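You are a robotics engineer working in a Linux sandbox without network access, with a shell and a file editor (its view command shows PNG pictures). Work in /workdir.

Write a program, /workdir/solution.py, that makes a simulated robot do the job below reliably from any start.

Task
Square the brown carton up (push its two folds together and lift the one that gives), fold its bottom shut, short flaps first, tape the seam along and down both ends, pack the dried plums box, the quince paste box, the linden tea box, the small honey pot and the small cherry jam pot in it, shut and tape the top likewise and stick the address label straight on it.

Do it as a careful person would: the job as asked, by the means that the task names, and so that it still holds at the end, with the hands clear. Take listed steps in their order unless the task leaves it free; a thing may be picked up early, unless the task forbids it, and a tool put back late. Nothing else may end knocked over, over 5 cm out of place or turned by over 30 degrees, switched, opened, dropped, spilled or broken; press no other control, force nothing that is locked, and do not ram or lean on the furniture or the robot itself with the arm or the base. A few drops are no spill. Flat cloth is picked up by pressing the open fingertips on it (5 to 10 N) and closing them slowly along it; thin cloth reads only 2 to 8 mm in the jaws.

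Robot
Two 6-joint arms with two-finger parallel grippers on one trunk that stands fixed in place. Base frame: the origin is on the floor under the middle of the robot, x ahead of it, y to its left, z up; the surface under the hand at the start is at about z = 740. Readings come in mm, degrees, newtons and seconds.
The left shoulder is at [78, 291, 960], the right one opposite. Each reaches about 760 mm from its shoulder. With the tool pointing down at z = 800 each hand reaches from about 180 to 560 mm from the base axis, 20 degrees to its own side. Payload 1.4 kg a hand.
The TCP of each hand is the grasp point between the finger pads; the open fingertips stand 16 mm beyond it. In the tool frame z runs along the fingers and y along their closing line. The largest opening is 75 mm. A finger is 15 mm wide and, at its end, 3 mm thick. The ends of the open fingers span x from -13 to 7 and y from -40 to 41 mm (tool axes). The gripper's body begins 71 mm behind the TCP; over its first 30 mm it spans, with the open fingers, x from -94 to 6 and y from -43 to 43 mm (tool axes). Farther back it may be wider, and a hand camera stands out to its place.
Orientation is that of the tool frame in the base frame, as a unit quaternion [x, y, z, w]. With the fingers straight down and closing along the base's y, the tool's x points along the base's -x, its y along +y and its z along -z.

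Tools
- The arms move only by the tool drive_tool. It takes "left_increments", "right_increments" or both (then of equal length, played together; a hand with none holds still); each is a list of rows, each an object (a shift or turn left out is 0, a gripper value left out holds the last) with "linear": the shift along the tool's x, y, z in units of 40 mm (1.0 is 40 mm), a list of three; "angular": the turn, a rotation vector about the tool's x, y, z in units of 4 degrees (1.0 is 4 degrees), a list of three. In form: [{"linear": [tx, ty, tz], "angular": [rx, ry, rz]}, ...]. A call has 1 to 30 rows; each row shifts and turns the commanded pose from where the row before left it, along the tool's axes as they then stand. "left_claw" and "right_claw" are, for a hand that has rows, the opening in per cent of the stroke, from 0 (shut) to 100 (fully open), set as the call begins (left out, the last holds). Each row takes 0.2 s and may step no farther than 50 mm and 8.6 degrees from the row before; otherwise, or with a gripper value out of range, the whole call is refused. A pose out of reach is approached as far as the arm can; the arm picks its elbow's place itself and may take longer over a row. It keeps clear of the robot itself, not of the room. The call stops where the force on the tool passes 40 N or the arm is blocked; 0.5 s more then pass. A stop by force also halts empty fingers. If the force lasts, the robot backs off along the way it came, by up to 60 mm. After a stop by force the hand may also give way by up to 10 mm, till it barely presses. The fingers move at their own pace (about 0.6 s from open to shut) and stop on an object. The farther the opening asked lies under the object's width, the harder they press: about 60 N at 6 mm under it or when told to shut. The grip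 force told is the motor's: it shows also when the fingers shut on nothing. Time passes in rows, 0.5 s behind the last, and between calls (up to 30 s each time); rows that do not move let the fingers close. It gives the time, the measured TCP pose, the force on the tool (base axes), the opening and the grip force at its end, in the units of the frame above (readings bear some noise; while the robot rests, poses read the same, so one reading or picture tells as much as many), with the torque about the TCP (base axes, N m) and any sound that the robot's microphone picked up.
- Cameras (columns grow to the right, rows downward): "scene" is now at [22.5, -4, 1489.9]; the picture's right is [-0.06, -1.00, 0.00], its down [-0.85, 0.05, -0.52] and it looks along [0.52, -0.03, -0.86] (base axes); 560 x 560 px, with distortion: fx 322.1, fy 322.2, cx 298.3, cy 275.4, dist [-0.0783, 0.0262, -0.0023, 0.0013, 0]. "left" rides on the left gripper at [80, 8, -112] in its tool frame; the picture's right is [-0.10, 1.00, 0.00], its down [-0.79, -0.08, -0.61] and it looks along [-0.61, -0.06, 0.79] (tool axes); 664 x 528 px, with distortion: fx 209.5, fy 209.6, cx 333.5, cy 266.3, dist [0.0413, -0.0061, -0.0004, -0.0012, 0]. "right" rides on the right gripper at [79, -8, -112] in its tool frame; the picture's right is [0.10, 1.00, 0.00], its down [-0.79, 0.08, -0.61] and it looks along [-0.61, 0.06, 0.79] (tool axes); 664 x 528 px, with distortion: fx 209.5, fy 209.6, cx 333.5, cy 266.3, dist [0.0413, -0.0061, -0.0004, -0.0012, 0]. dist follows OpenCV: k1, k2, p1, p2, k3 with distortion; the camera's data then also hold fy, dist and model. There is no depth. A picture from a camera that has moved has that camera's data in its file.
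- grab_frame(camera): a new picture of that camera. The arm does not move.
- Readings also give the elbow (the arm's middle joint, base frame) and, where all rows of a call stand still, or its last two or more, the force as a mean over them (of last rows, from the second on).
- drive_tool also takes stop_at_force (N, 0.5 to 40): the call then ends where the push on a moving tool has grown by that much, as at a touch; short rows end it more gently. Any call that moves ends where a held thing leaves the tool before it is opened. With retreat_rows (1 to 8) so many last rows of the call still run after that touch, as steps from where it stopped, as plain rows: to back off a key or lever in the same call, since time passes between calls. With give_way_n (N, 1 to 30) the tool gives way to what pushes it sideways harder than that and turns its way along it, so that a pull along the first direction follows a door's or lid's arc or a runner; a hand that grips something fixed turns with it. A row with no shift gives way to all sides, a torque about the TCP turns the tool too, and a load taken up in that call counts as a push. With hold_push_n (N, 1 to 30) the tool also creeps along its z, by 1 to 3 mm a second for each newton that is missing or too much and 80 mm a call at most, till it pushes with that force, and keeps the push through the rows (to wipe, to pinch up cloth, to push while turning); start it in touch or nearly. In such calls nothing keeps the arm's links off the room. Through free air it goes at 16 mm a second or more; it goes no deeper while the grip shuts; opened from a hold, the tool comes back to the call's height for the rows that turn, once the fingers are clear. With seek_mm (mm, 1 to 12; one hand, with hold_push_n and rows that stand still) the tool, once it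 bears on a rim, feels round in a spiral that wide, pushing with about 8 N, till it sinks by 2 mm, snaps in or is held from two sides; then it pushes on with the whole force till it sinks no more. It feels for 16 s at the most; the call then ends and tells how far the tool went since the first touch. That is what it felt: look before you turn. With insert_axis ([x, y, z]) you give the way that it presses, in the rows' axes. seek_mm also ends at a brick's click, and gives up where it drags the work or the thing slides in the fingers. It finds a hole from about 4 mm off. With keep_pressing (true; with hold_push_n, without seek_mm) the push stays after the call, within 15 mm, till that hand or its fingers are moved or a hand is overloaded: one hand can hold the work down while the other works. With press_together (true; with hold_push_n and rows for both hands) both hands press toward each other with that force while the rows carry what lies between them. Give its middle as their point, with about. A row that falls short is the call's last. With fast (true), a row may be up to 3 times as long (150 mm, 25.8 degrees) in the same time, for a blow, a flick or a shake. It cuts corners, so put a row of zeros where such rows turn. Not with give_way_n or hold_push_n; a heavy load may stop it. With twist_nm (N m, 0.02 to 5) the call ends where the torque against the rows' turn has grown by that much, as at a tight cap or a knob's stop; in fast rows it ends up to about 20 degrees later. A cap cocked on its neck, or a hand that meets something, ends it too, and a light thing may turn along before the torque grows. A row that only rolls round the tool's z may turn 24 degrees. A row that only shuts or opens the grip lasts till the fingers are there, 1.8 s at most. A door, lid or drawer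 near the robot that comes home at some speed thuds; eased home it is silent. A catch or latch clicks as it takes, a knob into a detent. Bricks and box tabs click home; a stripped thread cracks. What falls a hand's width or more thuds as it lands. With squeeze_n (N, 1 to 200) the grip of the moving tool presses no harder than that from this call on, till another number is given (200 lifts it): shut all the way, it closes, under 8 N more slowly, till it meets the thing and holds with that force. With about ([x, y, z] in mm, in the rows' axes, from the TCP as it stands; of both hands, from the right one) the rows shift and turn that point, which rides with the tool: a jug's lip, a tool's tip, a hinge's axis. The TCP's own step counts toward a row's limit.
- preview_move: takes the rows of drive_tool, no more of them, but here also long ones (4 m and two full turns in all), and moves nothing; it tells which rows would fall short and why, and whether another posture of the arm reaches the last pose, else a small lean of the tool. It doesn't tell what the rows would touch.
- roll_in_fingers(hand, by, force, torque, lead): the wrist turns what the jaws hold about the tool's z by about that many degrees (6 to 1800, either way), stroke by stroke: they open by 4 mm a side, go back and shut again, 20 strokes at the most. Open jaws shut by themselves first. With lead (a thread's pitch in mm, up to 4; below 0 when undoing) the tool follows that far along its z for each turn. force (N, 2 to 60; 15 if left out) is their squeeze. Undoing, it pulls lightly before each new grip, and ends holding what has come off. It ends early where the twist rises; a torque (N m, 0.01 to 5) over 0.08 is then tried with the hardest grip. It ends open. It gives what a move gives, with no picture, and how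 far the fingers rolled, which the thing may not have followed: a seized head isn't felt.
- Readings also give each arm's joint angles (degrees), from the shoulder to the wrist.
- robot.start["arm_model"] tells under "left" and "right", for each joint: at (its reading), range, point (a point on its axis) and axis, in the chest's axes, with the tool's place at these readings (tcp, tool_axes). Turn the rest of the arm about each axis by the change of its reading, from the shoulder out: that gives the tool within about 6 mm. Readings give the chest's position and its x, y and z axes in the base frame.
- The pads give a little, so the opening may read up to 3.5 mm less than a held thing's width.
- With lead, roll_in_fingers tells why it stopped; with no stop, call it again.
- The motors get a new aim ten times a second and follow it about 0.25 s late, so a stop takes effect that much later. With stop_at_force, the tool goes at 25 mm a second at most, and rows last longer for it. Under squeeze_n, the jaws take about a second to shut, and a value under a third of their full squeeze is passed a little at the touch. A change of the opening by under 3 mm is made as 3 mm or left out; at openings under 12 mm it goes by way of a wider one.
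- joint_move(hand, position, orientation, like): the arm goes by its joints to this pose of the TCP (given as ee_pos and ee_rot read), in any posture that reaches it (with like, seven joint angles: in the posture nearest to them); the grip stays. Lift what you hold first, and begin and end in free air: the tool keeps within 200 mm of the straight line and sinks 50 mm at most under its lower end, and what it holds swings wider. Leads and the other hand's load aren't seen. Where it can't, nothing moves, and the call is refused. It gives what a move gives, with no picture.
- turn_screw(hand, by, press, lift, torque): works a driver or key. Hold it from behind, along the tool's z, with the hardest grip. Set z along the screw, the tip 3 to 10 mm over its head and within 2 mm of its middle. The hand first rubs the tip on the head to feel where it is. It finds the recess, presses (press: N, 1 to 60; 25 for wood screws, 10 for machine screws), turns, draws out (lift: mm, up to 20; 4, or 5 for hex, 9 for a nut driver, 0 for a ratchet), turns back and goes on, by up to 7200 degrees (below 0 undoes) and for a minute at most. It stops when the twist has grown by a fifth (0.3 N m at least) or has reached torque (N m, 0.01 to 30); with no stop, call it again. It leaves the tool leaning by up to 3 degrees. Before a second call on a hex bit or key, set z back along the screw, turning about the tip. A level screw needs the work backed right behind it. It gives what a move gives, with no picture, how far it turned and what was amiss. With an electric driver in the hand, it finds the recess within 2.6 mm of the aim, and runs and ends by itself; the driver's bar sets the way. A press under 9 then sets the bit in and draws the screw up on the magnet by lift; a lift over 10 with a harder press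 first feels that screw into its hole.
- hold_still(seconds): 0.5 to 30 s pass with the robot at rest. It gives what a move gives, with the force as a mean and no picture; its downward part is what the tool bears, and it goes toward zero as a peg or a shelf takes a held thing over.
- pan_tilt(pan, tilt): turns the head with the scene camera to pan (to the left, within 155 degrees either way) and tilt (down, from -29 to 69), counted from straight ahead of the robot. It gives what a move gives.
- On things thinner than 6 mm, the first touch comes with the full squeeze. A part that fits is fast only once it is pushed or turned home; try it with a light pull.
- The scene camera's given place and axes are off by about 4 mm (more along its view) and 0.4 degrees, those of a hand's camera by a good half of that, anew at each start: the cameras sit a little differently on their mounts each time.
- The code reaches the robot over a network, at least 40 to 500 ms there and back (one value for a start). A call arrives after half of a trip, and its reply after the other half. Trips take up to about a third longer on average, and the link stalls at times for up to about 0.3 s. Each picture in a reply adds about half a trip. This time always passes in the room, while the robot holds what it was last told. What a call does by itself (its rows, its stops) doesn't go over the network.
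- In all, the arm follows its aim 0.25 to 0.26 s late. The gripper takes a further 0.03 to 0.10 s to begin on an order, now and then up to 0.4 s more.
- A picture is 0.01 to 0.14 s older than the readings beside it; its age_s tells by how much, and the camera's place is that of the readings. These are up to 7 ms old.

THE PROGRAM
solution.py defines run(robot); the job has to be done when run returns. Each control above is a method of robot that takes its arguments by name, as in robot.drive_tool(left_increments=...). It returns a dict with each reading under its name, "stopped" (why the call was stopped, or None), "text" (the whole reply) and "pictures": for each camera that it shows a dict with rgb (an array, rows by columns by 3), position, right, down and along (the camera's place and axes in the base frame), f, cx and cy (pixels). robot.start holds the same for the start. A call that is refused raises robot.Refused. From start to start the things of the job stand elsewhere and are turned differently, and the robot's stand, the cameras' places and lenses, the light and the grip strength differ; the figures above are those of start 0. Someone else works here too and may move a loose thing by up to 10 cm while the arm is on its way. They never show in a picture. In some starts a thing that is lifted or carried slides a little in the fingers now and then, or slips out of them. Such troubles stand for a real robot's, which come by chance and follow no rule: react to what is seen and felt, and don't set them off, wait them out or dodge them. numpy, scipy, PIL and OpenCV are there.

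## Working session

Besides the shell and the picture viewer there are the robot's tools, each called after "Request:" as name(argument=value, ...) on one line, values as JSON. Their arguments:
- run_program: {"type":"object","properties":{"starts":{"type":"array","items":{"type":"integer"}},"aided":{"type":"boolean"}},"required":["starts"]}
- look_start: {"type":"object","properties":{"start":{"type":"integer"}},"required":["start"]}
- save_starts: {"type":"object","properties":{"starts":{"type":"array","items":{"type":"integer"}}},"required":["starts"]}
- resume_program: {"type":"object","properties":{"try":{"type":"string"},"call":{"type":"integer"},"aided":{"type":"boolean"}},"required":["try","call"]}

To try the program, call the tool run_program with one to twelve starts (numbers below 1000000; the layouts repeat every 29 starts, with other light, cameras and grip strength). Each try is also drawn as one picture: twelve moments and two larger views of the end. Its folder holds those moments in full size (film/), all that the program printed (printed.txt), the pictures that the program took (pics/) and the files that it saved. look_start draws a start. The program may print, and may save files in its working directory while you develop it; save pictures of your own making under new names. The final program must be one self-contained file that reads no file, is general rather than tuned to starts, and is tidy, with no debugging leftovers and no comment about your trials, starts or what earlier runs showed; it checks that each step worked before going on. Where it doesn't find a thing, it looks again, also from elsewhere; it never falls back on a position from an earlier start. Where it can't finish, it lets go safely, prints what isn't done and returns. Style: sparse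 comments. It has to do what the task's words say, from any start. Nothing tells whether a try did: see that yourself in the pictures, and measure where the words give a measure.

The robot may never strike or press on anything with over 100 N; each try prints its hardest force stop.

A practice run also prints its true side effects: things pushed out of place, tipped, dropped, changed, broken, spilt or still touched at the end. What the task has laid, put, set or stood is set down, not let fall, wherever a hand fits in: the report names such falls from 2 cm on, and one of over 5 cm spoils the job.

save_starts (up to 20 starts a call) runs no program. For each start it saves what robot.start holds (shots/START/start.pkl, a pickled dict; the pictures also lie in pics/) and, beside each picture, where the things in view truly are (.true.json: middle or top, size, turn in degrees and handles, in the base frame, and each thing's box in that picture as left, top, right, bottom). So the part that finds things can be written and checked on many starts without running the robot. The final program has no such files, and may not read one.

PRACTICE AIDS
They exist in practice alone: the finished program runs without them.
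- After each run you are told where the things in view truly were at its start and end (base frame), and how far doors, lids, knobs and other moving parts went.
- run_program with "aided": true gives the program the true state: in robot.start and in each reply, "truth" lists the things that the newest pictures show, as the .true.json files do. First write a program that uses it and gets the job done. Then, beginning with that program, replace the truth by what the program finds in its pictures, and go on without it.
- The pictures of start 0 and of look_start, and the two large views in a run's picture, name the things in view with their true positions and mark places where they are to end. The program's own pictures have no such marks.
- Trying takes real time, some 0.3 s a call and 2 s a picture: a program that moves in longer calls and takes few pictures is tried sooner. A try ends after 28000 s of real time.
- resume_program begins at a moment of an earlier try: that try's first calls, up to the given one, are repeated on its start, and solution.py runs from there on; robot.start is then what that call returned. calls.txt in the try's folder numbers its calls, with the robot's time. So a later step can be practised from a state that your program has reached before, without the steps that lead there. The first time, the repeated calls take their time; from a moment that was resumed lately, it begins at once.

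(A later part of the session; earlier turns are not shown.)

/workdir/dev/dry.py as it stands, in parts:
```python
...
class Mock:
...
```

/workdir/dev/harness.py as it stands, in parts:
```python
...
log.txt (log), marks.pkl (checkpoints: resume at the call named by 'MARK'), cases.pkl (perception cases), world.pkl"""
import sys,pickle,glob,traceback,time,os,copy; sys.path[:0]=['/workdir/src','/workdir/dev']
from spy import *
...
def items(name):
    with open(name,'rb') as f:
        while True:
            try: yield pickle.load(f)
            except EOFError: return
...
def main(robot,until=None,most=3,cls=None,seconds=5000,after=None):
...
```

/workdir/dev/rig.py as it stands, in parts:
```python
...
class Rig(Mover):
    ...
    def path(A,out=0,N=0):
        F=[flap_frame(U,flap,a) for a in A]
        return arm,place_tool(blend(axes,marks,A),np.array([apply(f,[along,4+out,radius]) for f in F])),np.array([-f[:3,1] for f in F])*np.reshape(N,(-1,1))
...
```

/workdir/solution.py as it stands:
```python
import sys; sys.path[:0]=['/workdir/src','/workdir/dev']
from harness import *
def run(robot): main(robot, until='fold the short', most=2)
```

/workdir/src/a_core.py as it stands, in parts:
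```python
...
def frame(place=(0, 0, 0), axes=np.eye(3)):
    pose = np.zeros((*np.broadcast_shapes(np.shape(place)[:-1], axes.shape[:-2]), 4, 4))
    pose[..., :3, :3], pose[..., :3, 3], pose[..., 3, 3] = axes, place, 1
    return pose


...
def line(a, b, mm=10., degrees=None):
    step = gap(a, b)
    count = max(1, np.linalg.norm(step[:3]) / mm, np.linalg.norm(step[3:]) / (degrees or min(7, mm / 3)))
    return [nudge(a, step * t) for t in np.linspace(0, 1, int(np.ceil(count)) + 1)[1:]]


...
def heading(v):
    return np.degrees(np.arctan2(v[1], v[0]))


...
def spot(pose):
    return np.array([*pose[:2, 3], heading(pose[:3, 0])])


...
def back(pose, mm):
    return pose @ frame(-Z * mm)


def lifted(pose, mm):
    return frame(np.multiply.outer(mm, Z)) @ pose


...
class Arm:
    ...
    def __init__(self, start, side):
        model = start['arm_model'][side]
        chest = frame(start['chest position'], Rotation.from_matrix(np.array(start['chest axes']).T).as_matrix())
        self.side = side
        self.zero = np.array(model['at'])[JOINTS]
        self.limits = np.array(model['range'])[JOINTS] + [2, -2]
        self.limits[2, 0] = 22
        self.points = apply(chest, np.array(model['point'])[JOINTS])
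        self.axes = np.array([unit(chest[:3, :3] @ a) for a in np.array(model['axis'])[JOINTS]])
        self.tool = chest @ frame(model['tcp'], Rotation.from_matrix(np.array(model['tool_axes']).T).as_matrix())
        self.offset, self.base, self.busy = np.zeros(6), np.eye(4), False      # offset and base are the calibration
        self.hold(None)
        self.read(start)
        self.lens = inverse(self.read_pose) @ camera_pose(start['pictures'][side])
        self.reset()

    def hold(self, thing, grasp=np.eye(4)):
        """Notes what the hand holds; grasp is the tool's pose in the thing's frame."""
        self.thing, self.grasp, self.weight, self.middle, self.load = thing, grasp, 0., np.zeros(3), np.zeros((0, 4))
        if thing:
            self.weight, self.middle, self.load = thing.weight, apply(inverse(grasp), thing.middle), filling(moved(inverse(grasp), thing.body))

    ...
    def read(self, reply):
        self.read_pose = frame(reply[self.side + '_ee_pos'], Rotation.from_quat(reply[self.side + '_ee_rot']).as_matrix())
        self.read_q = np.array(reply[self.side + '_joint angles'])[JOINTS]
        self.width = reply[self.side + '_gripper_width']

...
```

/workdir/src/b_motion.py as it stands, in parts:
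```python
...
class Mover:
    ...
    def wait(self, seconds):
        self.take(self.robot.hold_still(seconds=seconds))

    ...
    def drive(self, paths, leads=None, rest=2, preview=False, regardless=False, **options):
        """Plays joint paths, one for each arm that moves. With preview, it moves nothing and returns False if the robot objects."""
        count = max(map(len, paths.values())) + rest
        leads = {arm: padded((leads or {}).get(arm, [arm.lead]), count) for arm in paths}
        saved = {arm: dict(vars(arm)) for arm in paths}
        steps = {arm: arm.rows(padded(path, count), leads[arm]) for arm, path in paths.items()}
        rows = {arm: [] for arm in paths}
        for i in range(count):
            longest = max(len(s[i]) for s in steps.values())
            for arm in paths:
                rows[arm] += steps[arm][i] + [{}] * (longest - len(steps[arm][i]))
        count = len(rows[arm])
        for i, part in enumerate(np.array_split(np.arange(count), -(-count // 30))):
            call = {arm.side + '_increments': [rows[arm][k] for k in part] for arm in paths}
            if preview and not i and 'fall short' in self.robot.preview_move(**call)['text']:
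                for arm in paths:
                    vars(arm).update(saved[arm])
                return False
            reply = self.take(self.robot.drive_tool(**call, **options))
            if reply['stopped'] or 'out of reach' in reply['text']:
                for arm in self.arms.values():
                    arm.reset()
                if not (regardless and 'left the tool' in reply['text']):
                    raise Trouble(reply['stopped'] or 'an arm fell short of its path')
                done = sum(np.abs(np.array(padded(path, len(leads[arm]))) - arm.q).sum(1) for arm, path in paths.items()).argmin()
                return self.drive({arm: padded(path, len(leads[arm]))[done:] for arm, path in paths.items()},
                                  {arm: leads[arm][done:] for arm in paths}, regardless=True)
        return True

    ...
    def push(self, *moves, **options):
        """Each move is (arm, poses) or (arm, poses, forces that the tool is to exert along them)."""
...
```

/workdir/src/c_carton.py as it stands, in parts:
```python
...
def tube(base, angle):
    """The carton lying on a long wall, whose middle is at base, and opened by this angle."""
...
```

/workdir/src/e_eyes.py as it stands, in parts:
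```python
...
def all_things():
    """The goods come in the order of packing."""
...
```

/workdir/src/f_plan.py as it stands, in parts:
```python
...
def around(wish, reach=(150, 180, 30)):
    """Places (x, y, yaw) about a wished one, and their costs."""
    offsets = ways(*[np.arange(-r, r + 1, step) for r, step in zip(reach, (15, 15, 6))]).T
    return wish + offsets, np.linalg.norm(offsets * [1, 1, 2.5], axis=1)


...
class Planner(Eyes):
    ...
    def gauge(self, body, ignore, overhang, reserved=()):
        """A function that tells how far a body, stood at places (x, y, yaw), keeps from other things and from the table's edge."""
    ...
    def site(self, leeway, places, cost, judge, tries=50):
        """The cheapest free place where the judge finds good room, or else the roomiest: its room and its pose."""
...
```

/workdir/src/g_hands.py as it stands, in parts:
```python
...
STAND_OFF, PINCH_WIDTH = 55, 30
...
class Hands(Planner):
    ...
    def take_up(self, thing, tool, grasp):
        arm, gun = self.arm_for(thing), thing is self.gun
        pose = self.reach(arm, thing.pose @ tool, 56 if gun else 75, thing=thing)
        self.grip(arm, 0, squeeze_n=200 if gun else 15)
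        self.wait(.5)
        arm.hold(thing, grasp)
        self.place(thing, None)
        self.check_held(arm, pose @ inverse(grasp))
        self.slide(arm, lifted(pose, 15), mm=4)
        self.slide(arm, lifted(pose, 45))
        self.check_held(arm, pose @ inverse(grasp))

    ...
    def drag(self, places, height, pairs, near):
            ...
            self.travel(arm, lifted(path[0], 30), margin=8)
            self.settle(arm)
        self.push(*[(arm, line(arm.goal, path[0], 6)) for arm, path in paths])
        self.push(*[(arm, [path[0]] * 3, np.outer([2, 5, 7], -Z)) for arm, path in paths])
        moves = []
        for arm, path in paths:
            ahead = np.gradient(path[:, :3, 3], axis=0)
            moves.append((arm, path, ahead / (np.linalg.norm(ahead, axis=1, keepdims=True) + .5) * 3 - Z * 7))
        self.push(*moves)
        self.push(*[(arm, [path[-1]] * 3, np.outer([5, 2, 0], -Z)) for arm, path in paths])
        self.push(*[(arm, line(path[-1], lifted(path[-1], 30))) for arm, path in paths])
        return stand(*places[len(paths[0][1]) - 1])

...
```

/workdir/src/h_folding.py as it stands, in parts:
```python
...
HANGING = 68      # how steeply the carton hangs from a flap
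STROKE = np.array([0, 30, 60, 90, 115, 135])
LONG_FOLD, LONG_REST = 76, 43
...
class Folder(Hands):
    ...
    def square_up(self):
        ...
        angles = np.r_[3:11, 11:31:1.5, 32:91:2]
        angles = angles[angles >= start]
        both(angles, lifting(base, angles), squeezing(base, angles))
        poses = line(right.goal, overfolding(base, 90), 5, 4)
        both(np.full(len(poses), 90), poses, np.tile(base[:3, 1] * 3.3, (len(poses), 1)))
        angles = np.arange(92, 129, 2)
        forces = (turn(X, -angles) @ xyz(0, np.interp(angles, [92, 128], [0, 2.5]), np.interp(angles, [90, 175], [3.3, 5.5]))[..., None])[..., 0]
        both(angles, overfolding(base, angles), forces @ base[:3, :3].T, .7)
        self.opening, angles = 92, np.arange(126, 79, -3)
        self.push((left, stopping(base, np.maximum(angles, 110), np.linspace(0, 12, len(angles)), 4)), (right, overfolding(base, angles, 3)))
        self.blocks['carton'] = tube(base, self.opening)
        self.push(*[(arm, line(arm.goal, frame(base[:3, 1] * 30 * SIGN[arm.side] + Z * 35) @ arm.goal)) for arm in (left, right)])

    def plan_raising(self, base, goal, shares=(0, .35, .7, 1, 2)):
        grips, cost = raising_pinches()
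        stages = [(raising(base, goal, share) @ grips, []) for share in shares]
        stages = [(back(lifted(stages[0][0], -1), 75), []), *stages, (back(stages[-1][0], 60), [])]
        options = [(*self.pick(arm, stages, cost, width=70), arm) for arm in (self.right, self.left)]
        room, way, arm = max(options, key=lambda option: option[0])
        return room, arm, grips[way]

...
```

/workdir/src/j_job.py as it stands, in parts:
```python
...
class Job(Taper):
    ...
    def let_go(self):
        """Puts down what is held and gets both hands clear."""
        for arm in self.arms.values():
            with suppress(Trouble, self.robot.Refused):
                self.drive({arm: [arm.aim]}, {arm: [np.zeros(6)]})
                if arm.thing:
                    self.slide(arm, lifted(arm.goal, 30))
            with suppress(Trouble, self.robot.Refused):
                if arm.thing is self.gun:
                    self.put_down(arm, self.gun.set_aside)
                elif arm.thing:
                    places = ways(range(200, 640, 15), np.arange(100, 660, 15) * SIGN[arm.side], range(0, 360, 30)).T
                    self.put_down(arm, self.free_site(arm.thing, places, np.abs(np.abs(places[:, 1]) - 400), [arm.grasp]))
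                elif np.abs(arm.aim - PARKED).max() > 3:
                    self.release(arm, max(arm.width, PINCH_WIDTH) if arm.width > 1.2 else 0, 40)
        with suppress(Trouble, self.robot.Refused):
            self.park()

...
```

```bash
cd /workdir; for n in 18 19 20 21 22; do cp runs/077_start$n/world.pkl dev/worlds/$n.pkl; done; cut -c1-170 runs/077_start12/log.txt
```

```text
    1     1 MARK 0 find the things
   93   151   see tape gun [ 394.3 -360.3    2.4] err None
   93   151   see address label [549.2 239.7   0.3] err [-0.8 -0.3  0.3]
   93   151   see dried plums box [327.1 243.1  76.5] err [ 0.1 -0.9 -0.5]
   93   151   see linden tea box [529.2 434.6   4.7] err [-0.8 -0.4  0.7]
   93   151   see quince paste box [357.  418.9 173.9] err [ 0.  -1.1 -0.1]
   93   151   see honey pot [ 484.4 -488.     0.2] err [1.4 0.  0. ]
   93   151   see cherry jam pot [ 565.  -473.1    0.1] err [ 2.  -0.1  0. ]
   93   151 offsets [ 0.   0.4  0.  -0.6  0.8  5.3] [ 0.1  0.8 -0.3 -1.1 -0.1  7.2]
   94   154 MARK 1 find a place for the tape gun
   95   156 MARK 2 move the dried plums box out of the way
   96   156   see dried plums box [327.  242.9  76.5] err [ 0.  -1.1 -0.5]
  105   170   confirm dried plums box moved [-1.4  2.6  0.4] err [-1.4  1.5 -0.1]
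  108   177   grip left 51.3
  111   182   put dried plums box [440. 350.  30.]
  120   198 MARK 2 move the dried plums box out of the way
  123   203   see dried plums box [443.2 349.7  30.6] err [-0.8 -0.3  0.6]
  124   205 MARK 3 move the quince paste box out of the way
  125   205   see quince paste box [357.1 418.9 174.1] err [ 0.1 -1.1  0.1]
  126   207 MARK 4 move the honey pot out of the way
  127   207   see honey pot [ 484.6 -488.2    0.1] err [ 1.6 -0.2  0. ]
  133   216   confirm honey pot moved [-3.6 -2.5  0. ] err [-2.  -2.7  0. ]
  138   225   grip right 51.3
  141   231   put honey pot [ 365. -620.  -90.]
  150   248 MARK 4 move the honey pot out of the way
  153   251   see honey pot [ 366.6 -620.3   -0. ] err [ 1.6 -1.3  0. ]
  154   253 MARK 5 move the linden tea box out of the way
  155   253   see linden tea box [529.3 434.6   5.5] err [-0.7 -0.4  1.5]
  156   255 MARK 6 move the cherry jam pot out of the way
  157   255   see cherry jam pot [ 565.1 -473.3   -0.2] err [ 2.1 -0.3  0. ]
  166   268   confirm cherry jam pot moved [-2.7 -2.3  0. ] err [-0.6 -2.6  0. ]
  173   281   grip right 51.0
  176   286   put cherry jam pot [ 320. -440.  -90.]
  185   303 MARK 6 move the cherry jam pot out of the way
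  188   307   see cherry jam pot [ 319.3 -439.8    0. ] err [ 1.3 -0.8  0. ]
  189   309 MARK 7 move the tape gun out of the way
  190   309   see tape gun [ 393.9 -360.3    2.3] err None
  199   322   confirm tape gun moved [ 0.6  0.7 -1.1] err [ 3.3 -0.4 -0.8]
  203   329   grip right 22.0
  206   334   put tape gun [ 365. -520.   20.]
  214   349 MARK 7 move the tape gun out of the way
  217   353   see tape gun [ 364.4 -523.3   21.4] err [ 3.6 -1.   0.4]
  218   355 MARK 8 square the carton up
  219   355   tube [440.3  24.6   0. ] 2 expected [440.2  24.5   0. ]
  219   355    truth base [440.0, 25.0, 742.0] 0.0 []
  236   389   drag [440.3 -50.4   0. ] [395. -20.  12.]
  237   390 MARK 8 square the carton up
  242   400   tube [393.5  47.8  13.4] 2 expected [379.4  53.4  12. ]
  242   400    truth base [393.0, 48.0, 742.0] 13.0 []
  268   465 MARK 8 square the carton up
  273   476   tube [394.   53.2  13.3] 80 expected [393.5  47.8  13.4]
  273   476    truth base [393.0, 54.0, 742.0] 13.0 []
  296   528 MARK 8 square the carton up
  301   538   tube [396.3  53.4  14. ] 87 expected [394.   53.2  13.3]
  301   538    truth base [395.0, 57.0, 742.0] 14.0 []
  302   541 MARK 9 stand the carton up
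  303   541   tube [394.9  59.7  13.9] 84 expected [396.3  53.4  14. ]
  303   541    truth base [395.0, 57.0, 742.0] 14.0 []
  312   561   grip right 31.9
  312   561 TROUBLE Trouble('the fingers have missed the flap') stand_up:144<attempt:192
  319   576 MARK 9 stand the carton up
  324   582 TROUBLE Trouble('the carton is not in view') seek:109<locate:237<see_tube:242<stand_up:133<attempt:192
  327   588 MARK 9 stand the carton up
  333   595 TROUBLE Trouble('the carton is not in view') seek:109<locate:237<see_tube:242<stand_up:133<attempt:192
  333   595 END GAVE UP at stand the carton up
```

View /workdir/runs/077_start12/film.png

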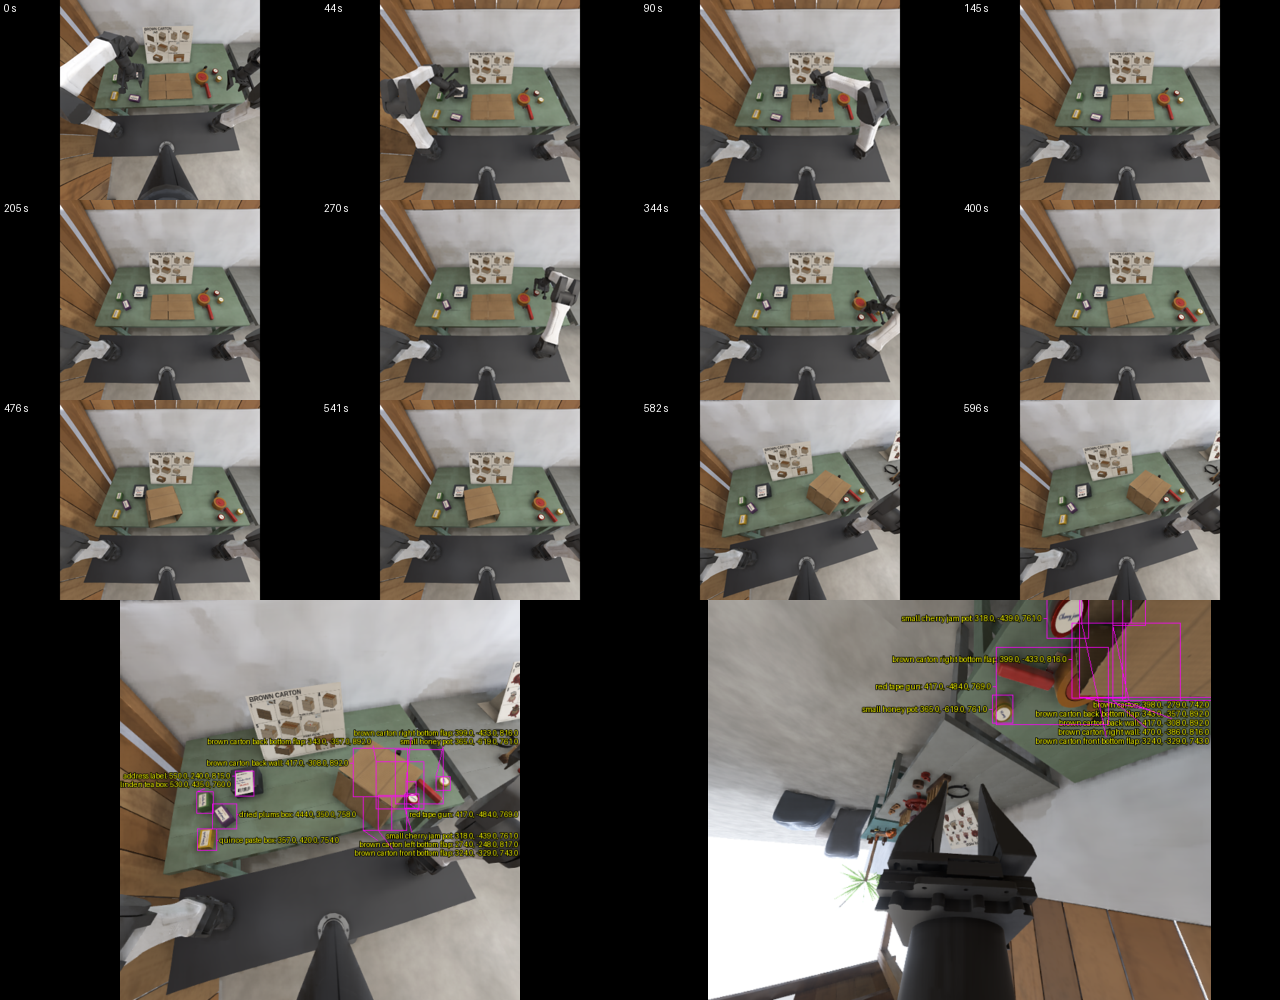

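```bash
cd /workdir; for n in 18 19 20 21 22; do echo == $n; grep -v -e "MARK [0-7] " -e "  see " -e "  put " -e grip.left.[45] -e grip.right.[25][0-9] runs/077_start$n/log.txt | cut -c1-150; done; sed -n 305,320p runs/077_start12/calls.txt
```

```text
== 18
   90   139 offsets [ 0.2  1.3  0.5 -2.5  0.8  0.3] [ 0.2  1.   0.4 -1.9 -1.   2. ]
  101   154   confirm honey pot moved [ 1.2 -3.   0. ] err [-0.1 -2.4  0. ]
  128   196   confirm dried plums box moved [-0.7  3.4 -0.3] err [-4.4  4.6 -1.6]
  159   246   confirm cherry jam pot moved [ 0.5 -1.8  0. ] err [-3.1 -0.1  0. ]
  188   291   confirm tape gun moved [-0.2 -1.7 -0.1] err [-0.7 -2.7  1. ]
  209   324 MARK 8 square the carton up
  210   324   tube [426.8  61.4  10.3] 2 expected [426.6  61.4  10.3]
  210   324    truth base [430.0, 60.0, 742.0] 10.0 []
  225   353   drag [440.2 -12.4  10.3] [395. -95.  12.]
  226   354 MARK 8 square the carton up
  231   364   tube [379.1 -23.6  12.4] 2 expected [379.4 -21.6  12. ]
  231   364    truth base [382.0, -25.0, 742.0] 12.0 []
  258   426 MARK 8 square the carton up
  263   438   tube [384.  -21.6  12.1] 80 expected [379.1 -23.6  12.4]
  263   438    truth base [386.0, -21.0, 742.0] 12.0 []
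  284   484 MARK 8 square the carton up
  289   498   tube [388.9 -18.9  12.8] 85 expected [384.  -21.6  12.1]
  289   498    truth base [391.0, -19.0, 742.0] 13.0 []
  290   500 MARK 9 stand the carton up
  291   500   tube [388.9 -19.   12.8] 85 expected [388.9 -18.9  12.8]
  291   500    truth base [391.0, -19.0, 742.0] 13.0 []
  299   522   grip left 2.6
  304   536 MARK 9 stand the carton up
  307   542   box [417.  -36.3  99.3] [5, -2, -2, 5] expected [400. -70.  98.] [0, 0, 0, 0]
  307   542    truth  tube 90 [374.7 -32.1 932.2] x [ -6.3  98.6 -15.7] z [-87.7   2.   48. ]
  307   542 END fold the short flaps of the bottom
== 19
   90   121 offsets [ 0.1  0.3 -0.   0.9  1.4 -4. ] [-0.   0.3  0.9  1.4  0.6  2. ]
  102   136   confirm dried plums box moved [0.7 2.3 0.2] err [-1.5  1.9  1.1]
  129   174 TROUBLE Trouble('the cherry jam pot is not where it was') confirm:215<reach:55<take_up:82<set_aside:74<attempt:192
  146   194   confirm cherry jam pot moved [0. 0. 0.] err [ 1.4 -1.9  0. ]
  179   237   confirm tape gun moved [3.6 0.3 0.1] err [ 6.2 -2.4  0.3]
  203   273 MARK 8 square the carton up
  204   273   tube [453.5  12.8 -12.4] 2 expected [453.5  12.8 -12.4]
  204   273    truth base [454.0, 14.0, 742.0] -13.0 []
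  221   303   drag [437.4 -60.5 -12.4] [ 410. -140.   12.]
  222   304 MARK 8 square the carton up
  227   315   tube [392.1 -58.3  15.3] 2 expected [394.4 -66.6  12. ]
  227   315    truth base [393.0, -57.0, 742.0] 15.0 []
  256   376 MARK 8 square the carton up
  261   385   tube [392.8 -54.   15.1] 77 expected [392.1 -58.3  15.3]
  261   385    truth base [394.0, -52.0, 742.0] 15.0 []
  287   434 MARK 8 square the carton up
  292   444   tube [396.6 -51.8  15.6] 83 expected [392.8 -54.   15.1]
  292   444    truth base [398.0, -50.0, 742.0] 16.0 []
  318   493 MARK 8 square the carton up
  323   502   tube [400.3 -49.6  16.3] 87 expected [396.6 -51.8  15.6]
  323   502    truth base [401.0, -48.0, 742.0] 16.0 []
  324   504 MARK 9 stand the carton up
  325   504   tube [400.3 -49.6  16.3] 86 expected [400.3 -49.6  16.3]
  325   504    truth base [401.0, -48.0, 742.0] 16.0 []
  339   532   grip left 2.7
  344   544 MARK 9 stand the carton up
  347   550   box [419.1 -34.5  96.5] [4, -2, -1, 2] expected [400. -70.  98.] [0, 0, 0, 0]
  347   550    truth  tube 90 [377.9 -24.7 931.8] x [  2.1  97.8 -20.9] z [-87.6  11.8  46.7]
  347   550 END fold the short flaps of the bottom
== 20
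   92   148 offsets [ 0.8 -0.2 -0.1 -0.6  3.2 -0.1] [ 0.8  0.5 -0.4  1.5  2.3 -0.3]
  107   169   confirm dried plums box moved [ 0.6  2.7 -2.1] err [ 0.4  1.9 -1.7]
  136   218   confirm cherry jam pot moved [ 5.1 -2.   0. ] err [ 2.4 -1.7  0. ]
  171   271   confirm tape gun moved [ 4.8 -0.2 -0.5] err [ 5.5 -1.4 -0.3]
  190   307 MARK 8 square the carton up
  191   307   tube [559.5 -20.7 -79.4] 2 expected [559.3 -20.7 -79.4]
  207   346   drag [485.8 -34.5 -79.4] [395. -20.  12.]
  208   347 MARK 8 square the carton up
  213   358   tube [388.2  61.9  14.4] 2 expected [379.4  53.4  12. ]
  228   387   drag [406.8 -10.7  14.4] [395. -20.  12.]
  229   388 MARK 8 square the carton up
  234   398   tube [385.9  58.9  13.3] 2 expected [379.4  53.4  12. ]
  250   428   drag [403.2 -14.1  13.3] [395. -20.  12.]
  251   429 MARK 8 square the carton up
  256   439   tube [385.8  58.7  13.2] 2 expected [379.4  53.4  12. ]
  271   468   drag [402.9 -14.4  13.2] [395. -20.  12.]
  272   470 MARK 8 square the carton up
  277   480   tube [385.6  58.4  13. ] 2 expected [379.4  53.4  12. ]
  296   514   drag [402.5 -14.7  13. ] [395. -20.  12.]
  297   515 MARK 8 square the carton up
  302   525   tube [383.2  57.   13.3] 2 expected [379.4  53.4  12. ]
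  316   553   drag [400.4 -16.   13.3] [395. -20.  12.]
  317   554 MARK 8 square the carton up
  322   564   tube [383.4  57.1  13. ] 2 expected [379.4  53.4  12. ]
  338   594   drag [400.2 -16.   13. ] [395. -20.  12.]
  338   594 END FAILED square the carton up: it does not come out right
== 21
   93   138 offsets [-0.7  0.4 -0.1  0.8 -4.5  1.5] [-0.  -0.2 -0.6  4.2  1.4  0.3]
  107   158   confirm dried plums box moved [ 2.1 -0.8 -0.5] err [ 1.9  1.2 -0.7]
  113   167   grip left 61.5
  140   206   confirm quince paste box moved [0.2 2.5 0.6] err [1.7 4.8 0.8]
  173   257   confirm tape gun moved [-2.1 -1.8 -0.7] err [-1.3 -1.7 -0.3]
  198   300 MARK 8 square the carton up
  199   300   tube [401.   92.2  31.8] 2 expected [400.9  92.2  31.8]
  216   336   drag [440.4  28.4  31.8] [ 425. -110.  -12.]
  217   337 MARK 8 square the carton up
  222   348   tube [451.1 -25.8 -13.5] 2 expected [440.6 -36.6 -12. ]
  249   411 MARK 8 square the carton up
  254   421   tube [453.1 -22.2 -13.5] 79 expected [451.1 -25.8 -13.5]
  280   475 MARK 8 square the carton up
  285   485   tube [455.2 -21.4 -12.7] 85 expected [453.1 -22.2 -13.5]
  286   487 MARK 9 stand the carton up
  287   487   tube [455.3 -21.1 -12.6] 85 expected [455.2 -21.4 -12.7]
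  296   508   grip right 2.7
  301   521 MARK 9 stand the carton up
  305   529   box [390.  -53.7  99.3] [9, -2, 0, 1] expected [400. -70.  98.] [0, 0, 0, 0]
  305   529    truth  [390.9 -53.8  97.4] z 866.8 skew 0 [None, -0.0, None, None]
  305   529 END fold the short flaps of the bottom
== 22
   88   149 offsets [-0.3  0.2  0.4  0.  -1.7 -0.1] [-0.2  0.3 -0.  -2.9 -1.2 -1.4]
  100   168   confirm linden tea box moved [ 2.2  1.7 -0.6] err [-0.7  2.7 -0.1]
  130   222   confirm cherry jam pot moved [-1.4 -3.5  0. ] err [-3.2 -4.7  0. ]
  163   276   confirm honey pot moved [-1.  -2.8  0. ] err [-2.5 -4.4  0. ]
  194   326   confirm dried plums box moved [6.1 5.1 0.6] err [4.1 5.6 0. ]
  201   338   grip left 60.1
  202   339 TROUBLE Trouble('the dried plums box is not in the hand') check_held:97<take_up:87<set_aside:74<attempt:192
  219   365   confirm dried plums box moved [ 5.2  5.3 -0.9] err [ 3.2  5.8 -0.4]
  254   421   confirm tape gun moved [ 4.  -2.4  0.1] err [ 5.  -5.4  1. ]
  277   462 MARK 8 square the carton up
  278   462   tube [422.  102.4  10.8] 2 expected [422.2 102.3  10.8]
  295   498   drag [436.1  28.8  10.8] [410. -95.  12.]
  296   500 MARK 8 square the carton up
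  301   510   tube [395.7 -10.4  12.4] 2 expected [394.4 -21.6  12. ]
  328   576 MARK 8 square the carton up
  333   589   tube [397.2  -8.5  11. ] 80 expected [395.7 -10.4  12.4]
  333   589    truth base [399.0, -8.0, 742.0] 11.0 []
  359   644 MARK 8 square the carton up
  364   660   tube [402.9  -7.9  12.7] 86 expected [397.2  -8.5  11. ]
  364   660    truth base [405.0, -7.0, 742.0] 13.0 []
  365   662 MARK 9 stand the carton up
  366   662   tube [402.9  -7.9  12.7] 86 expected [402.9  -7.9  12.7]
  366   662    truth base [405.0, -7.0, 742.0] 13.0 []
  377   687   grip left 2.8
  382   702 MARK 9 stand the carton up
  385   708   box [427.2 -23.7 101.7] [11, -3, 0, 1] expected [400. -70.  98.] [0, 0, 0, 0]
  385   708    truth  tube 90 [387.  -21.5 932.4] x [-12.7  98.5 -11.6] z [-87.4  -5.6  48.3]
  385   708 END fold the short flaps of the bottom
305 544.9 s preview_move
306 551.7 s drive_tool
307 553.0 s drive_tool
308 554.3 s drive_tool
309 555.5 s drive_tool
310 558.8 s drive_tool
311 560.2 s drive_tool
312 561.3 s drive_tool
313 562.7 s drive_tool
314 564.2 s drive_tool
315 565.8 s drive_tool
316 568.0 s drive_tool
317 568.9 s preview_move
318 574.4 s drive_tool
319 575.7 s hold_still
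320 576.1 s grab_frame
```

```bash
cd /workdir; sed -n 60,200p dev/rig.py | cut -c1-200; cat runs/035_start12/solution.py | cut -c1-200
```

```text
        return ok
    def grip(s,a,mm,**k):
        if s.dry: a.width=mm
        w=super().grip(a,mm,**k); log(a.side,'grip',w); return w
    def force(s,a):
        lag=a.sent_q-a.read_q-a.rub*DEADBAND*.7; M=np.degrees(a.jacobian(a.q)[1][:3].T/1000/STIFFNESS[:,None])/DEADBAND[:,None]
        return np.linalg.lstsq(M,lag/DEADBAND,rcond=None)[0]
    def rep(s,*arms):
        for a in arms: log('  ',a.side,'at',a.pose[:3,3],'err',gap(a.goal,a.pose),'F',s.force(a),'w',a.width)
    def wait(s,t): s.take(s.robot.hold_still(seconds=t))
    def look(s,c):
        g=s.robot.grab_frame(camera=c); p=g['pictures'][c]
        T=camera_pose(p) if c=='scene' else s.arms[c].pose@s.arms[c].lens
        if not s.dry: pickle.dump((c,p,T,{h:(a.pose,a.width) for h,a in s.arms.items()},g.get('truth')),open('shot%02d.pkl'%s.k,'wb'))
        s.k+=1; s.truth={t['name']:t for t in g.get('truth') or []}
        if not s.dry: s.world(s.truth.values()); s.keep(g if 'left_ee_pos' in g else dict(s.reply,time=g.get('time',-1)))
        return p
    def box(s,cams=('scene',),guess=None):
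        """true carton frame: origin mid box, x to right wall, y to front wall, z to top"""
        if s.dry:
            if guess is not None: s.mem['B']=guess
            B=s.mem['B']; s.a=s.mem['a']
        else:
            T={}
            for c in cams: s.look(c); T.update(s.truth)
            a=next((t['now'] for n,t in T.items() if n.endswith(('left wall','right wall'))),None) or next((180-t['now'] for n,t in T.items() if n.endswith('back wall')),90)
            c,n=np.cos(np.radians(a)),np.sin(np.radians(a)); k=153.
            mid={'front':np.array([0,k/2]),'back':np.array([k*c,k/2-k*n]),'left':np.array([-111.5+k*c/2,k/2-k*n/2]),'right':np.array([111.5+k*c/2,k/2-k*n/2])}
            P_,Q=[],[]; fl=s.mem.setdefault('flaps',{})
            for nm,t in T.items():
                w=nm.split()
                if nm=='brown carton': P_.append([0,k/2,0]); Q.append(t['centre'])
                elif nm=='brown carton inside': P_.append([0,0,-44.5]); Q.append(t['top'])
                elif nm.endswith('wall'): P_.append([*mid[w[2]],0]); Q.append(t['centre'])
                elif nm.endswith('flap'): P_.append([*mid[w[2]],(51 if w[2] in('front','back') else 47)*(1 if w[3]=='top' else -1)]); Q.append(t['pivot']); fl[w[2][0]+w[3][0]]=t['now']
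            P_,Q=np.array(P_),np.array(Q); R,res=Rotation.align_vectors(Q-Q.mean(0),P_-P_.mean(0)); R=R.as_matrix()
            B=frame(Q.mean(0)-R@P_.mean(0),R)
            log('#%d t=%.0f BOX a=%.1f'%(s.k-1,s.reply['time'],a),B[:3,3],'x',(B[:3,0]*100).round(),'z',(B[:3,2]*100).round(),'res %.1f'%(res/len(Q)**.5),' '.join('%s%s=%.0f'%(n.split()[2][0],n.split(
            s.a=s.mem['a']=a; s.mem['B']=B
        fl=s.mem.get('flaps',{}); ext=[51+76*max(max(np.cos(np.radians(fl.get(w+e,0))),0) for w in 'fblr') for e in 'bt']
        s.blocks['carton']=[block(B@frame([0,0,(ext[1]-ext[0])/2]),[227,157,sum(ext)])]
        if not s.dry: s.keep(dict(s.reply))
        return B
def mframe(B):
    y=B[:3,0]*np.sign(B[1,0]); return frame(B[:3,3],turn(Z,heading(y)-90))
def uframe(B):
    """standing carton: x along the seam toward the left, z up"""
    x=B[:3,0]*np.sign(B[1,0]); return frame(B[:3,3],turn(Z,heading(x)))
def describe(R): z=R[:,2]; return '(lean %.0f to %.0f, x to %.0f)'%(np.degrees(np.arccos(-z[2])),heading(z),heading(R[:,0]))
def flap_plan(b,arm,U,flap,marks,angles,pair=None,radius=55,along=0,wall=None):
    keys=[]
    for m in marks:
        an={**angles,flap:m}
        if pair: an[pair]=m
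        keys.append((apply(flap_frame(U,flap,m),[along,4+22*(m==0),radius+15*(m==0)]),panels(U,an)+([wall] if wall else [])))
    axes,sc=plan_stroke(b,arm,keys)
    (print if b.dry else log)(arm.side,flap,sc,*[describe(R) for R in axes])
    def path(A,out=0,N=0):
        F=[flap_frame(U,flap,a) for a in A]
        return arm,place_tool(blend(axes,marks,A),np.array([apply(f,[along,4+out,radius]) for f in F])),np.array([-f[:3,1] for f in F])*np.reshape(N,(-1,1))
    return path
HOME={'left':P(300,230,1030,0,10),'right':P(300,-230,1030,0,10)}
def home(b,*arms):
    for a in arms or b.arms.values(): b.travel(a,HOME[a.side])
def pinch_fold(b,flap,U,U2,U3,an,N=8,tq=250,top=76,hold=False):
    L=b.left; w=L.width; L.width=4; rest=.6*(top-7)+3
    st=[(flap_frame(U2,flap,m),0,panels(U2,{**an,flap:m})) for m in np.linspace(0,top,4)]
    st=[(flap_frame(U,flap,0),50,[]),(flap_frame(U,flap,0),0,[])]+st+[(flap_frame(U3,flap,rest),k,[]) for k in(0,50)]
    s,a,h=best_hold(b,[L],flap_holds(flap),st); L.width=w
    (print if b.dry else log)('%.0f'%s,h[:3,3],h[:3,2]*100,h[:3,0]*100)
    at=lambda m,U=U2:flap_frame(U,flap,m)@h
    b.grip(L,36); b.travel(L,at(0,U)@frame([0,0,-50]),margin=10); b.slide(L,at(0,U)); b.settle(L); b.grip(L,0)
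    b.slide(L,frame([0,0,2])@at(0,U),frame([0,0,2])@at(0),at(0),mm=8); b.box(guess=U2)
    def W(m):
        F=flap_frame(U2,flap,m); f=-Z*N; ax=np.cross(F[:3,1],F[:3,2])
        return np.r_[f,np.cross(F[:3,3]-at(m)[:3,3],f)+ax*tq]
    def fold(m0,m): A=np.linspace(m0,m,int(abs(m-m0)/3)+2)[1:]; b.push((L,[at(x) for x in A],[W(x) for x in A]))
    if hold:
        R=b.right; V=uframe(b.mem['B']); s,H=bar_hold(b,V,flap,an); (print if b.dry else log)('bar %.0f'%s); bar=lambda x,z:V@frame([x,0,z])@H
        b.grip(R,0); b.travel(R,bar(-25,100),margin=8); b.slide(R,bar(0,45)); b.settle(R); Hs=np.arange(40,-1,-4)
        b.push((R,[bar(0,z) for z in Hs],np.outer(np.interp(Hs,[0,35],[5,0]),-Z))); b.box(); b.rep(R)
    fold(0,36); b.box()
    if hold: b.slide(R,bar(0,45),bar(-25,100)); home(b,R); b.box()
    fold(36,top); b.box()
    b.push((L,[at(x) for x in np.linspace(top,rest,8)])); b.slide(L,at(rest,U3),mm=8); b.grip(L,36); b.slide(L,at(rest,U3)@frame([0,0,-50])); an[flap]=rest-3
    return uframe(b.box(guess=U3))
ROLLER=np.array([206,-33,0.])
GRIP=frame([12,0,-3],turn(Y,-35)@DOWN)
BACK=frame([25,0,-3],turn(Y,-20)@DOWN@turn(Z,180))
GUN=np.vstack([chain([-72,0,0],[40,0,0],17,5),*[[[100+28*np.cos(t),26+28*np.sin(t),0,30]] for t in np.arange(0,6.2,.9)],*[chain([150,-15,z],[200,-25,z],19,3) for z in(-12,12)]])
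def pickgun(b,G,hold,a=None):
    a=a or b.right; T=G@hold; b.grip(a,60); b.travel(a,T@frame([0,0,-60])); b.slide(a,T,mm=8); b.settle(a); b.grip(a,0)
    b.blocks.pop('red tape gun',None); b.mem['held']=1; b.mem['hold']=hold
    a.weight=4.5; a.middle=apply(inverse(hold),[76,14,5]); a.load=np.c_[apply(inverse(hold),GUN[:,:3]),GUN[:,3]]
    b.slide(a,frame([0,0,20])@T,mm=4); b.slide(a,frame([0,0,120])@T)
def gunat(U,s,h,th):
    """roller axis at s along the seam, h over the carton's middle; travels toward +x"""
    return U@frame([s,0,h],np.c_[-Z,-X,Y]@turn(Z,-th))@frame(-ROLLER)
def roof(U,along,h,lean=30,flip=1):
    return U@tip(frame([along,0,HALF[2]+2+h],turn(Y,lean)@pointing(-Z,Y*flip)),TIP)
def seam(d):
    """roller axis (s,h) and inward normal at distance d along the tape's way; d=0 at the first edge's start of rounding"""
    a,t,r=HALF[0]+1.8,HALF[2]+1.8,12; q=r*np.pi/2
    if d<0: ang,p=0,(-a,t+d)
    elif d<q: ang,p=d/r,(-a,t)
    elif d<q+2*a: ang,p=np.pi/2,(d-q-a,t)
    elif d<2*q+2*a: ang,p=(d-2*a)/r,(a,t)
    else: ang,p=np.pi,(a,t-(d-2*q-2*a))
    n=np.array([np.cos(ang),0,-np.sin(ang)]); return np.array([p[0],0,p[1]])-r*n,n
def roll(b,U,D,th,N,out=0,pull=0,**k):
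    R=b.right; hold=b.mem['hold']; D,th,N,out=np.broadcast_arrays(np.atleast_1d(D),th,N,out); Ts,Ws=[],[]
    for d,t,f,o in zip(D,th,N,out):
        p,n=seam(d); p=p-o*n; T=gunat(U,p[0],p[2],t)@hold; F=U[:3,:3]@(n*f+np.cross(n,Y)*pull)
        Ts.append(T); Ws.append(np.r_[F,np.cross(apply(U,p)-T[:3,3],F)])
    return b.follow(R,Ts,np.array(Ws),apply(inverse(hold),ROLLER),[U[:3,:3]@seam(d)[1] if f>0 else None for d,f in zip(D,N)],**k)
def gunlog(b,U):
    R=b.right; G=R.pose@inverse(b.mem['hold']); t=b.truth.get('red tape gun')
    log('   roller',apply(inverse(U),apply(G,ROLLER)),'true-est',U[:3,:3].T@(t['centre']-apply(G,[66.7,17.7,0])) if t else None,'F',-U[:3,:3].T@(b.reply['right_ft_force']+Z*R.weight),'bias',R.bias,[n 
def fine(b,U,D,th,N,out=0,step=1,**k):
    D,th,N,out=np.broadcast_arrays(np.atleast_1d(D),th,N,out); o=[]; b.mute=True
    for i in range(0,len(D),step):
        s=slice(i,i+step); ok=roll(b,U,D[s],th[s],N[s],out[s],step=step,**k)
        p=apply(inverse(U),apply(b.right.pose@inverse(b.mem['hold']),ROLLER))
        h=[l[7:] for l in b.reply['text'].split('\n') if l.startswith('heard')]
        o.append('%.0f/%.1f:(%.0f,%.1f)%s'%(D[s][-1],N[s][-1],p[0],p[2],'*'+h[0].upper() if h else ''))
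        if not ok: o.append('STOP'); break
    b.mute=False; log(' '.join(o))
Q=12*np.pi/2; END=2*Q+2*(HALF[0]+1.8)
def corner(b,U,d0,d1,th0,th1,N=4,step=3):
    """release at d0, round the edge in the air, press again at d1"""
    fine(b,U,[d0]*2,th0,[1.5,0],[0,1.5],step=2)
    D=np.linspace(d0,d1,10)[1:]; fine(b,U,D,np.linspace(th0,th1,10)[1:],0,[3,4,4,4,4,4,4,3,2],step=3)
    fine(b,U,[d1]*5,th1,[0,0,1,2.5,N],[2,.5,0,0,0],step=1)
def viewpose(b,a,cam,target,ups=(25,32,18)):
    d=unit(np.array(target,float)-cam); Ts=[]
    for up in ups:
        v=np.array([0,-np.sin(np.radians(up)),np.cos(np.radians(up))]); R0=Rotation.align_vectors([d],[v])[0].as_matrix()
        Ts+=[frame(cam,turn(d,r)@R0)@inverse(a.lens) for r in range(0,360,10)]
    q,r=a.joints(np.array(Ts)); sc=np.minimum(np.minimum(r*1.5,b.room(a,q)+5),25)
    (print if b.dry else log)('view %.0f'%sc.max()); return Ts[sc.argmax()]
def probe(b,arm,way,step=9,most=6):
import sys; sys.path.insert(0,'/workdir/dev')
from rig import *
def run(robot):
    b=Rig(robot); L,R=b.left,b.right
    B=b.box(); H=inverse(B)@R.goal
    B1=frame([-92,10,0])@swing(B[:3,3],Z,12)@B
    b.slide(R,frame([0,0,12])@B@H,frame([0,0,12])@B1@H,frame([0,0,-3])@B1@H,mm=8); B=b.box(guess=B1); H=inverse(B)@R.goal
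    edge=apply(B,[0,76.5,126]); hinge=np.array([0,-76.5,-50.5]); rest=np.degrees(np.arccos(-B[2,2])); log(rest)
    ax=-B[:3,0]
    b.push((R,[swing(edge,ax,rest*t)@B@swing(hinge,X,(rest-4)*t)@H for t in np.linspace(0,1,12)[1:]])); b.rep(R); b.box(guess=swing(edge,ax,rest)@B)
    b.grip(R,30); b.box()
    b.slide(R,R.goal@frame([0,0,-65])); b.box(); b.travel(R,P(330,-350,1020,10,30)); b.box(); b.wait(.5)
```

```bash
cd /workdir; export OMP_NUM_THREADS=1 OPENBLAS_NUM_THREADS=1; cat runs/026_start12/solution.py | cut -c1-200 | head -30; head -24 runs/026_start12/calls.txt | tr '\n' ';'; echo; cut -c1-120 runs/026_start12/log.txt | head -20
cat > dev/mark.py <<'EOF'
"""load(run_start, call) -> Dry job at that checkpoint"""
import sys; sys.path[:0]=['/workdir/src','/workdir/dev']
from dry import *
from harness import items,unpack_picture
def revive(blob,cls=Dry):
    j=cls(Mock(pickle.load(open('/workdir/shots/12/start.pkl','rb')))); saved=pickle.loads(blob)
    for t,new in zip([saved['gun'],saved['label'],*saved['goods']],all_things()):
        vars(t).update({k:v for k,v in vars(new).items() if k not in vars(t) or k in('marks','body','second','tint','sign')})
    for h in SIDES: vars(saved['arms'][h]).update({k:v for k,v in vars(j.arms[h]).items() if k not in vars(saved['arms'][h])})
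    vars(j).update(saved); j.notes=[]; return j
def load(run,call):
    return revive(next(m[4] for m in items('/workdir/runs/%s/marks.pkl'%run) if m[2]==call))
def describe(R): z=R[:3,2]; return '(lean %.0f to %.0f, x to %.0f/%.0f)'%(np.degrees(np.arccos(-z[2])),heading(z),heading(R[:3,0]),np.degrees(np.arcsin(R[2,0])))
EOF
python3 - <<'EOF'
import sys; sys.path[:0]=['/workdir/dev']
from mark import *
for run,c in (('077_start12',302),('077_start18',290),('077_start19',324),('077_start21',286),('077_start22',365)):
    j=load(run,c); base=j.base@frame(-Y*153*np.cos(np.radians(j.opening)))
    room,goal=j.site(j.gauge(FOOT,['carton'],0),*around([400,-70,98]),lambda pose:j.plan_raising(base,pose)[0])
    r,arm,g=j.plan_raising(base,goal); print(run,r,arm.side,spot(goal),g[:3,3],describe(g))
EOF
```

```text
import sys; sys.path.insert(0,'/workdir/dev')
from steps import *
def oR(K,a,d=128,out=0):
    t=np.radians(a); u=np.array([0,-np.cos(t),np.sin(t)]); n=np.array([0,-np.sin(t),-np.cos(t)])
    R=turn(X,np.interp(a,[90,110,150,175],[18,35,25,10]))@turn(Y,-20)@DOWN
    return K@tip(frame(np.array([0,-110,2])+u*d+n*(2+out),R)), K[:3,:3]@u, K[:3,:3]@n
def run(robot):
    b=Rig(robot); b.quiet=True; K=b.mem['K']
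    sqgo(b,K,np.arange(62,90.1,2)); box(b); b.rep('right')
    log(b.right.pose[:3,3],sqR(K,90)[:3,3],oR(K,90)[0][:3,3])
    def F(a,f): T,u,n=oR(K,a); return -n*np.interp(a,[90,175],[3.3,5.5])-u*f
    R=line(sqR(K,90),oR(K,90)[0],5,4); b.push([sqL(K,90)]*len(R),R,-Z*4-F(90,0),F(90,0)); box(b)
    A=np.arange(92,128.1,2); FF=np.array([F(a,np.interp(a,[92,128],[0,2.5])) for a in A])
    b.push([sqL(K,a) for a in A],[oR(K,a)[0] for a in A],-Z*4-FF*[1,1,0]*.7,FF); box(b); b.rep('right')
    b.push(L=line(b.left.goal,frame([0,60,50])@b.left.goal,10),FL=0); b.go('left',P(350,260,960,-10,20)); box(b)
    for a0,a1 in((130,150),(152,174)):
        A=np.arange(a0,a1+.1,2); b.push(R=[oR(K,a)[0] for a in A],FR=[F(a,np.interp(a,[128,175],[2.5,0])) for a in A]); box(b); b.rep('right')
    for a0,a1 in((174,130),(130,100),(100,70)):
        b.push(R=[oR(K,x,out=3)[0] for x in np.arange(a0,a1-.1,-2)],FR=0); box(b)
    b.push(R=line(b.right.goal,frame([0,-60,20])@b.right.goal,10)); box(b)
    b.take(robot.hold_still(seconds=20)); box(b)
1 3.5 s drive_tool;2 7.6 s drive_tool;3 9.2 s drive_tool;4 11.5 s drive_tool;5 15.8 s drive_tool;6 22.2 s drive_tool;7 27.3 s drive_tool;8 29.3 s drive_tool;9 30.8 s drive_tool;10 34.5 s drive_tool;11 37.5 s drive_tool;12 40.6 s drive_tool;13 42.5 s drive_tool;14 46.3 s drive_tool;15 48.0 s drive_tool;16 50.7 s drive_tool;17 51.0 s grab_frame;18 52.7 s drive_tool;19 54.1 s drive_tool;20 57.2 s drive_tool;21 62.0 s drive_tool;22 64.7 s drive_tool;23 67.4 s drive_tool;24 69.2 s drive_tool;
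resumed /workdir/runs/021_start12/state.pkl
2   BOX a=92.9 [410.3 -25.  820.1] x [  -6. -100.   -0.] z [100.  -6.   1.] res 3.4 
2 right at [ 400.7 -138.3  885.7] err [ -6.8   6.1 -16.7   1.4   2.4   0.1] F [-0.3  1.7 -1.4] w 0.0
[ 400.7 -138.3  885.7] [ 407.5 -144.5  902.3] [ 404.  -146.4  883.4]
4   BOX a=91.6 [412.5 -24.5 821.1] x [  -5. -100.    0.] z [100.  -5.  -0.] res 3.7 
6   BOX a=135.0 [404.6 -37.5 825. ] x [  -8. -100.   -5.] z [100.  -8.   2.] res 3.5 le_t=4
6 right at [395.9 -76.1 844.8] err [-10.5  -6.1 -11.5  -1.6   2.5   0.4] F [ 1.2  3.  -4.4] w 0.0
9   BOX a=132.7 [405.2 -31.8 819.5] x [  -7. -100.   -0.] z [100.  -7.   2.] res 4.0 
11   BOX a=135.0 [420.2   5.7 819.3] x [  -5. -100.   -0.] z [100.  -5.   2.] res 3.9 ba_t=-2
11 right at [411.9 -33.1 839.1] err [ 4.4  3.1 18.6  2.2 -1.   0.3] F [  3.7   6.3 -14.9] w 0.0
   TEXT ['stops so far: 1, the hardest at 41 N', 'stopped in row 12 (right hand): the force on the tool passed its limit
   STOPPED stopped in row 12 (right hand): the force on the tool passed its limit at 41 N (the readings are from after t
13   BOX a=135.0 [423.2   9.1 819.8] x [  -8. -100.   -1.] z [100.  -8.   2.] res 3.8 ba_t=-2
13 right at [415.8 -28.5 841.5] err [ 0.1 -0.   0.3 -0.  -0.1  0.1] F [0. 0. 0.] w 0.0
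   TEXT ['stops so far: 1, the hardest at 41 N']
15   BOX a=116.4 [421.7   8.4 819.7] x [ -10. -100.   -0.] z [100. -10.   1.] res 3.8 
   TEXT ['stops so far: 1, the hardest at 41 N']
17   BOX a=92.6 [422.1   8.7 819.3] x [ -10. -100.   -0.] z [100. -10.   1.] res 3.5 
   TEXT ['stops so far: 1, the hardest at 41 N']
19   BOX a=92.6 [422.1   8.7 819.3] x [ -10. -100.   -0.] z [100. -10.   1.] res 3.5 
077_start12 14.945758350198197 right [400. -70.  98.] [-26.   0.   0.] (lean 90 to 10, x to 100/-0)
077_start18 16.050994724839022 left [400. -70.  98.] [-26. -20.   0.] (lean 90 to -30, x to 60/-0)
077_start19 15.768973008481076 left [400. -70.  98.] [-26. -20.   0.] (lean 90 to -30, x to 60/-0)
077_start21 22.0 right [400. -70.  98.] [-26.   0.   0.] (lean 90 to 20, x to -70/0)
077_start22 22.0 left [400. -70.  98.] [-26. -20.   0.] (lean 90 to -30, x to 60/-0)
```

```bash
cd /workdir; export OMP_NUM_THREADS=1 OPENBLAS_NUM_THREADS=1; python3 - <<'EOF'
import re
def sub(f,a,b,n=1):
    s=open('src/'+f).read(); assert s.count(a)>=1,(f,a); open('src/'+f,'w').write(s.replace(a,b) if n==0 else s.replace(a,b,n))
sub('b_motion.py',"""**options))
        return arm.width
""","""**options))
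        arm.asked, before = mm, mm
        for _ in range(6):
            if abs(arm.width - before) < .4:
                break
            before = arm.width
            self.wait(.5)
        return arm.width
""")
sub('a_core.py',"""        self.read(start)
        self.lens""","""        self.read(start)
        self.asked = self.width
        self.lens""")
sub('g_hands.py',"""        self.wait(.5)
        arm.hold(thing, grasp)""","""        arm.hold(thing, grasp)""")
sub('j_job.py',"max(arm.width, PINCH_WIDTH) if arm.width > 1.2 else 0, 40)","min(75, arm.width + 25) if arm.width > arm.asked + 1.2 else arm.asked, 50)")
sub('h_folding.py',"""        stages = [(back(lifted(stages[0][0], -1), 75), []), *stages, (back(stages[-1][0], 60), [])]
""","""        lying = tube(base, 90)
        stages = [(back(stages[0][0], mm), lying) for mm in (75, 0)] + stages[1:] + [(back(stages[-1][0], 60), [])]
""")
sub('h_folding.py',"""        self.opening, angles = 92,""","""        self.wait(CREASE_TIME)
        self.opening, angles = 92,""")
sub('h_folding.py',"""STROKE = ""","""CREASE_TIME = 10      # seconds that a crease is held so that it sets
STROKE = """)
sub('g_hands.py',"""        self.push(*moves)
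        self.push(*[(arm, [path[-1]] * 3, np.outer([5, 2, 0], -Z)) for arm, path in paths])
        self.push(*[(arm, line(path[-1], lifted(path[-1], 30))) for arm, path in paths])""","""        self.push(*moves)
        self.push(*[(arm, [path[-1]] * 3, np.outer([5, 2, 0], -Z)) for arm, path in paths])
        self.push(*[(arm, line(path[-1], lifted(path[-1], 30))) for arm, path in paths])""")
EOF
cat > dev/sub.py <<'EOF'
def sub(f,a,b,n=1):
    p='/workdir/src/'+f if '/' not in f else '/workdir/'+f
    s=open(p).read(); assert s.count(a)>=1,(f,a); open(p,'w').write(s.replace(a,b) if n==0 else s.replace(a,b,n))
EOF
cat > solution.py <<'EOF'
import sys; sys.path[:0]=['/workdir/src','/workdir/dev']
from harness import *
def run(robot): main(robot, until='turn the', most=1)
EOF
sed -i 's/^import sys,pickle,glob,traceback,time,os,copy;/import warnings; warnings.simplefilter("ignore")\nimport sys,pickle,glob,traceback,time,os,copy;/' dev/harness.py
```

```text
(no output)
```

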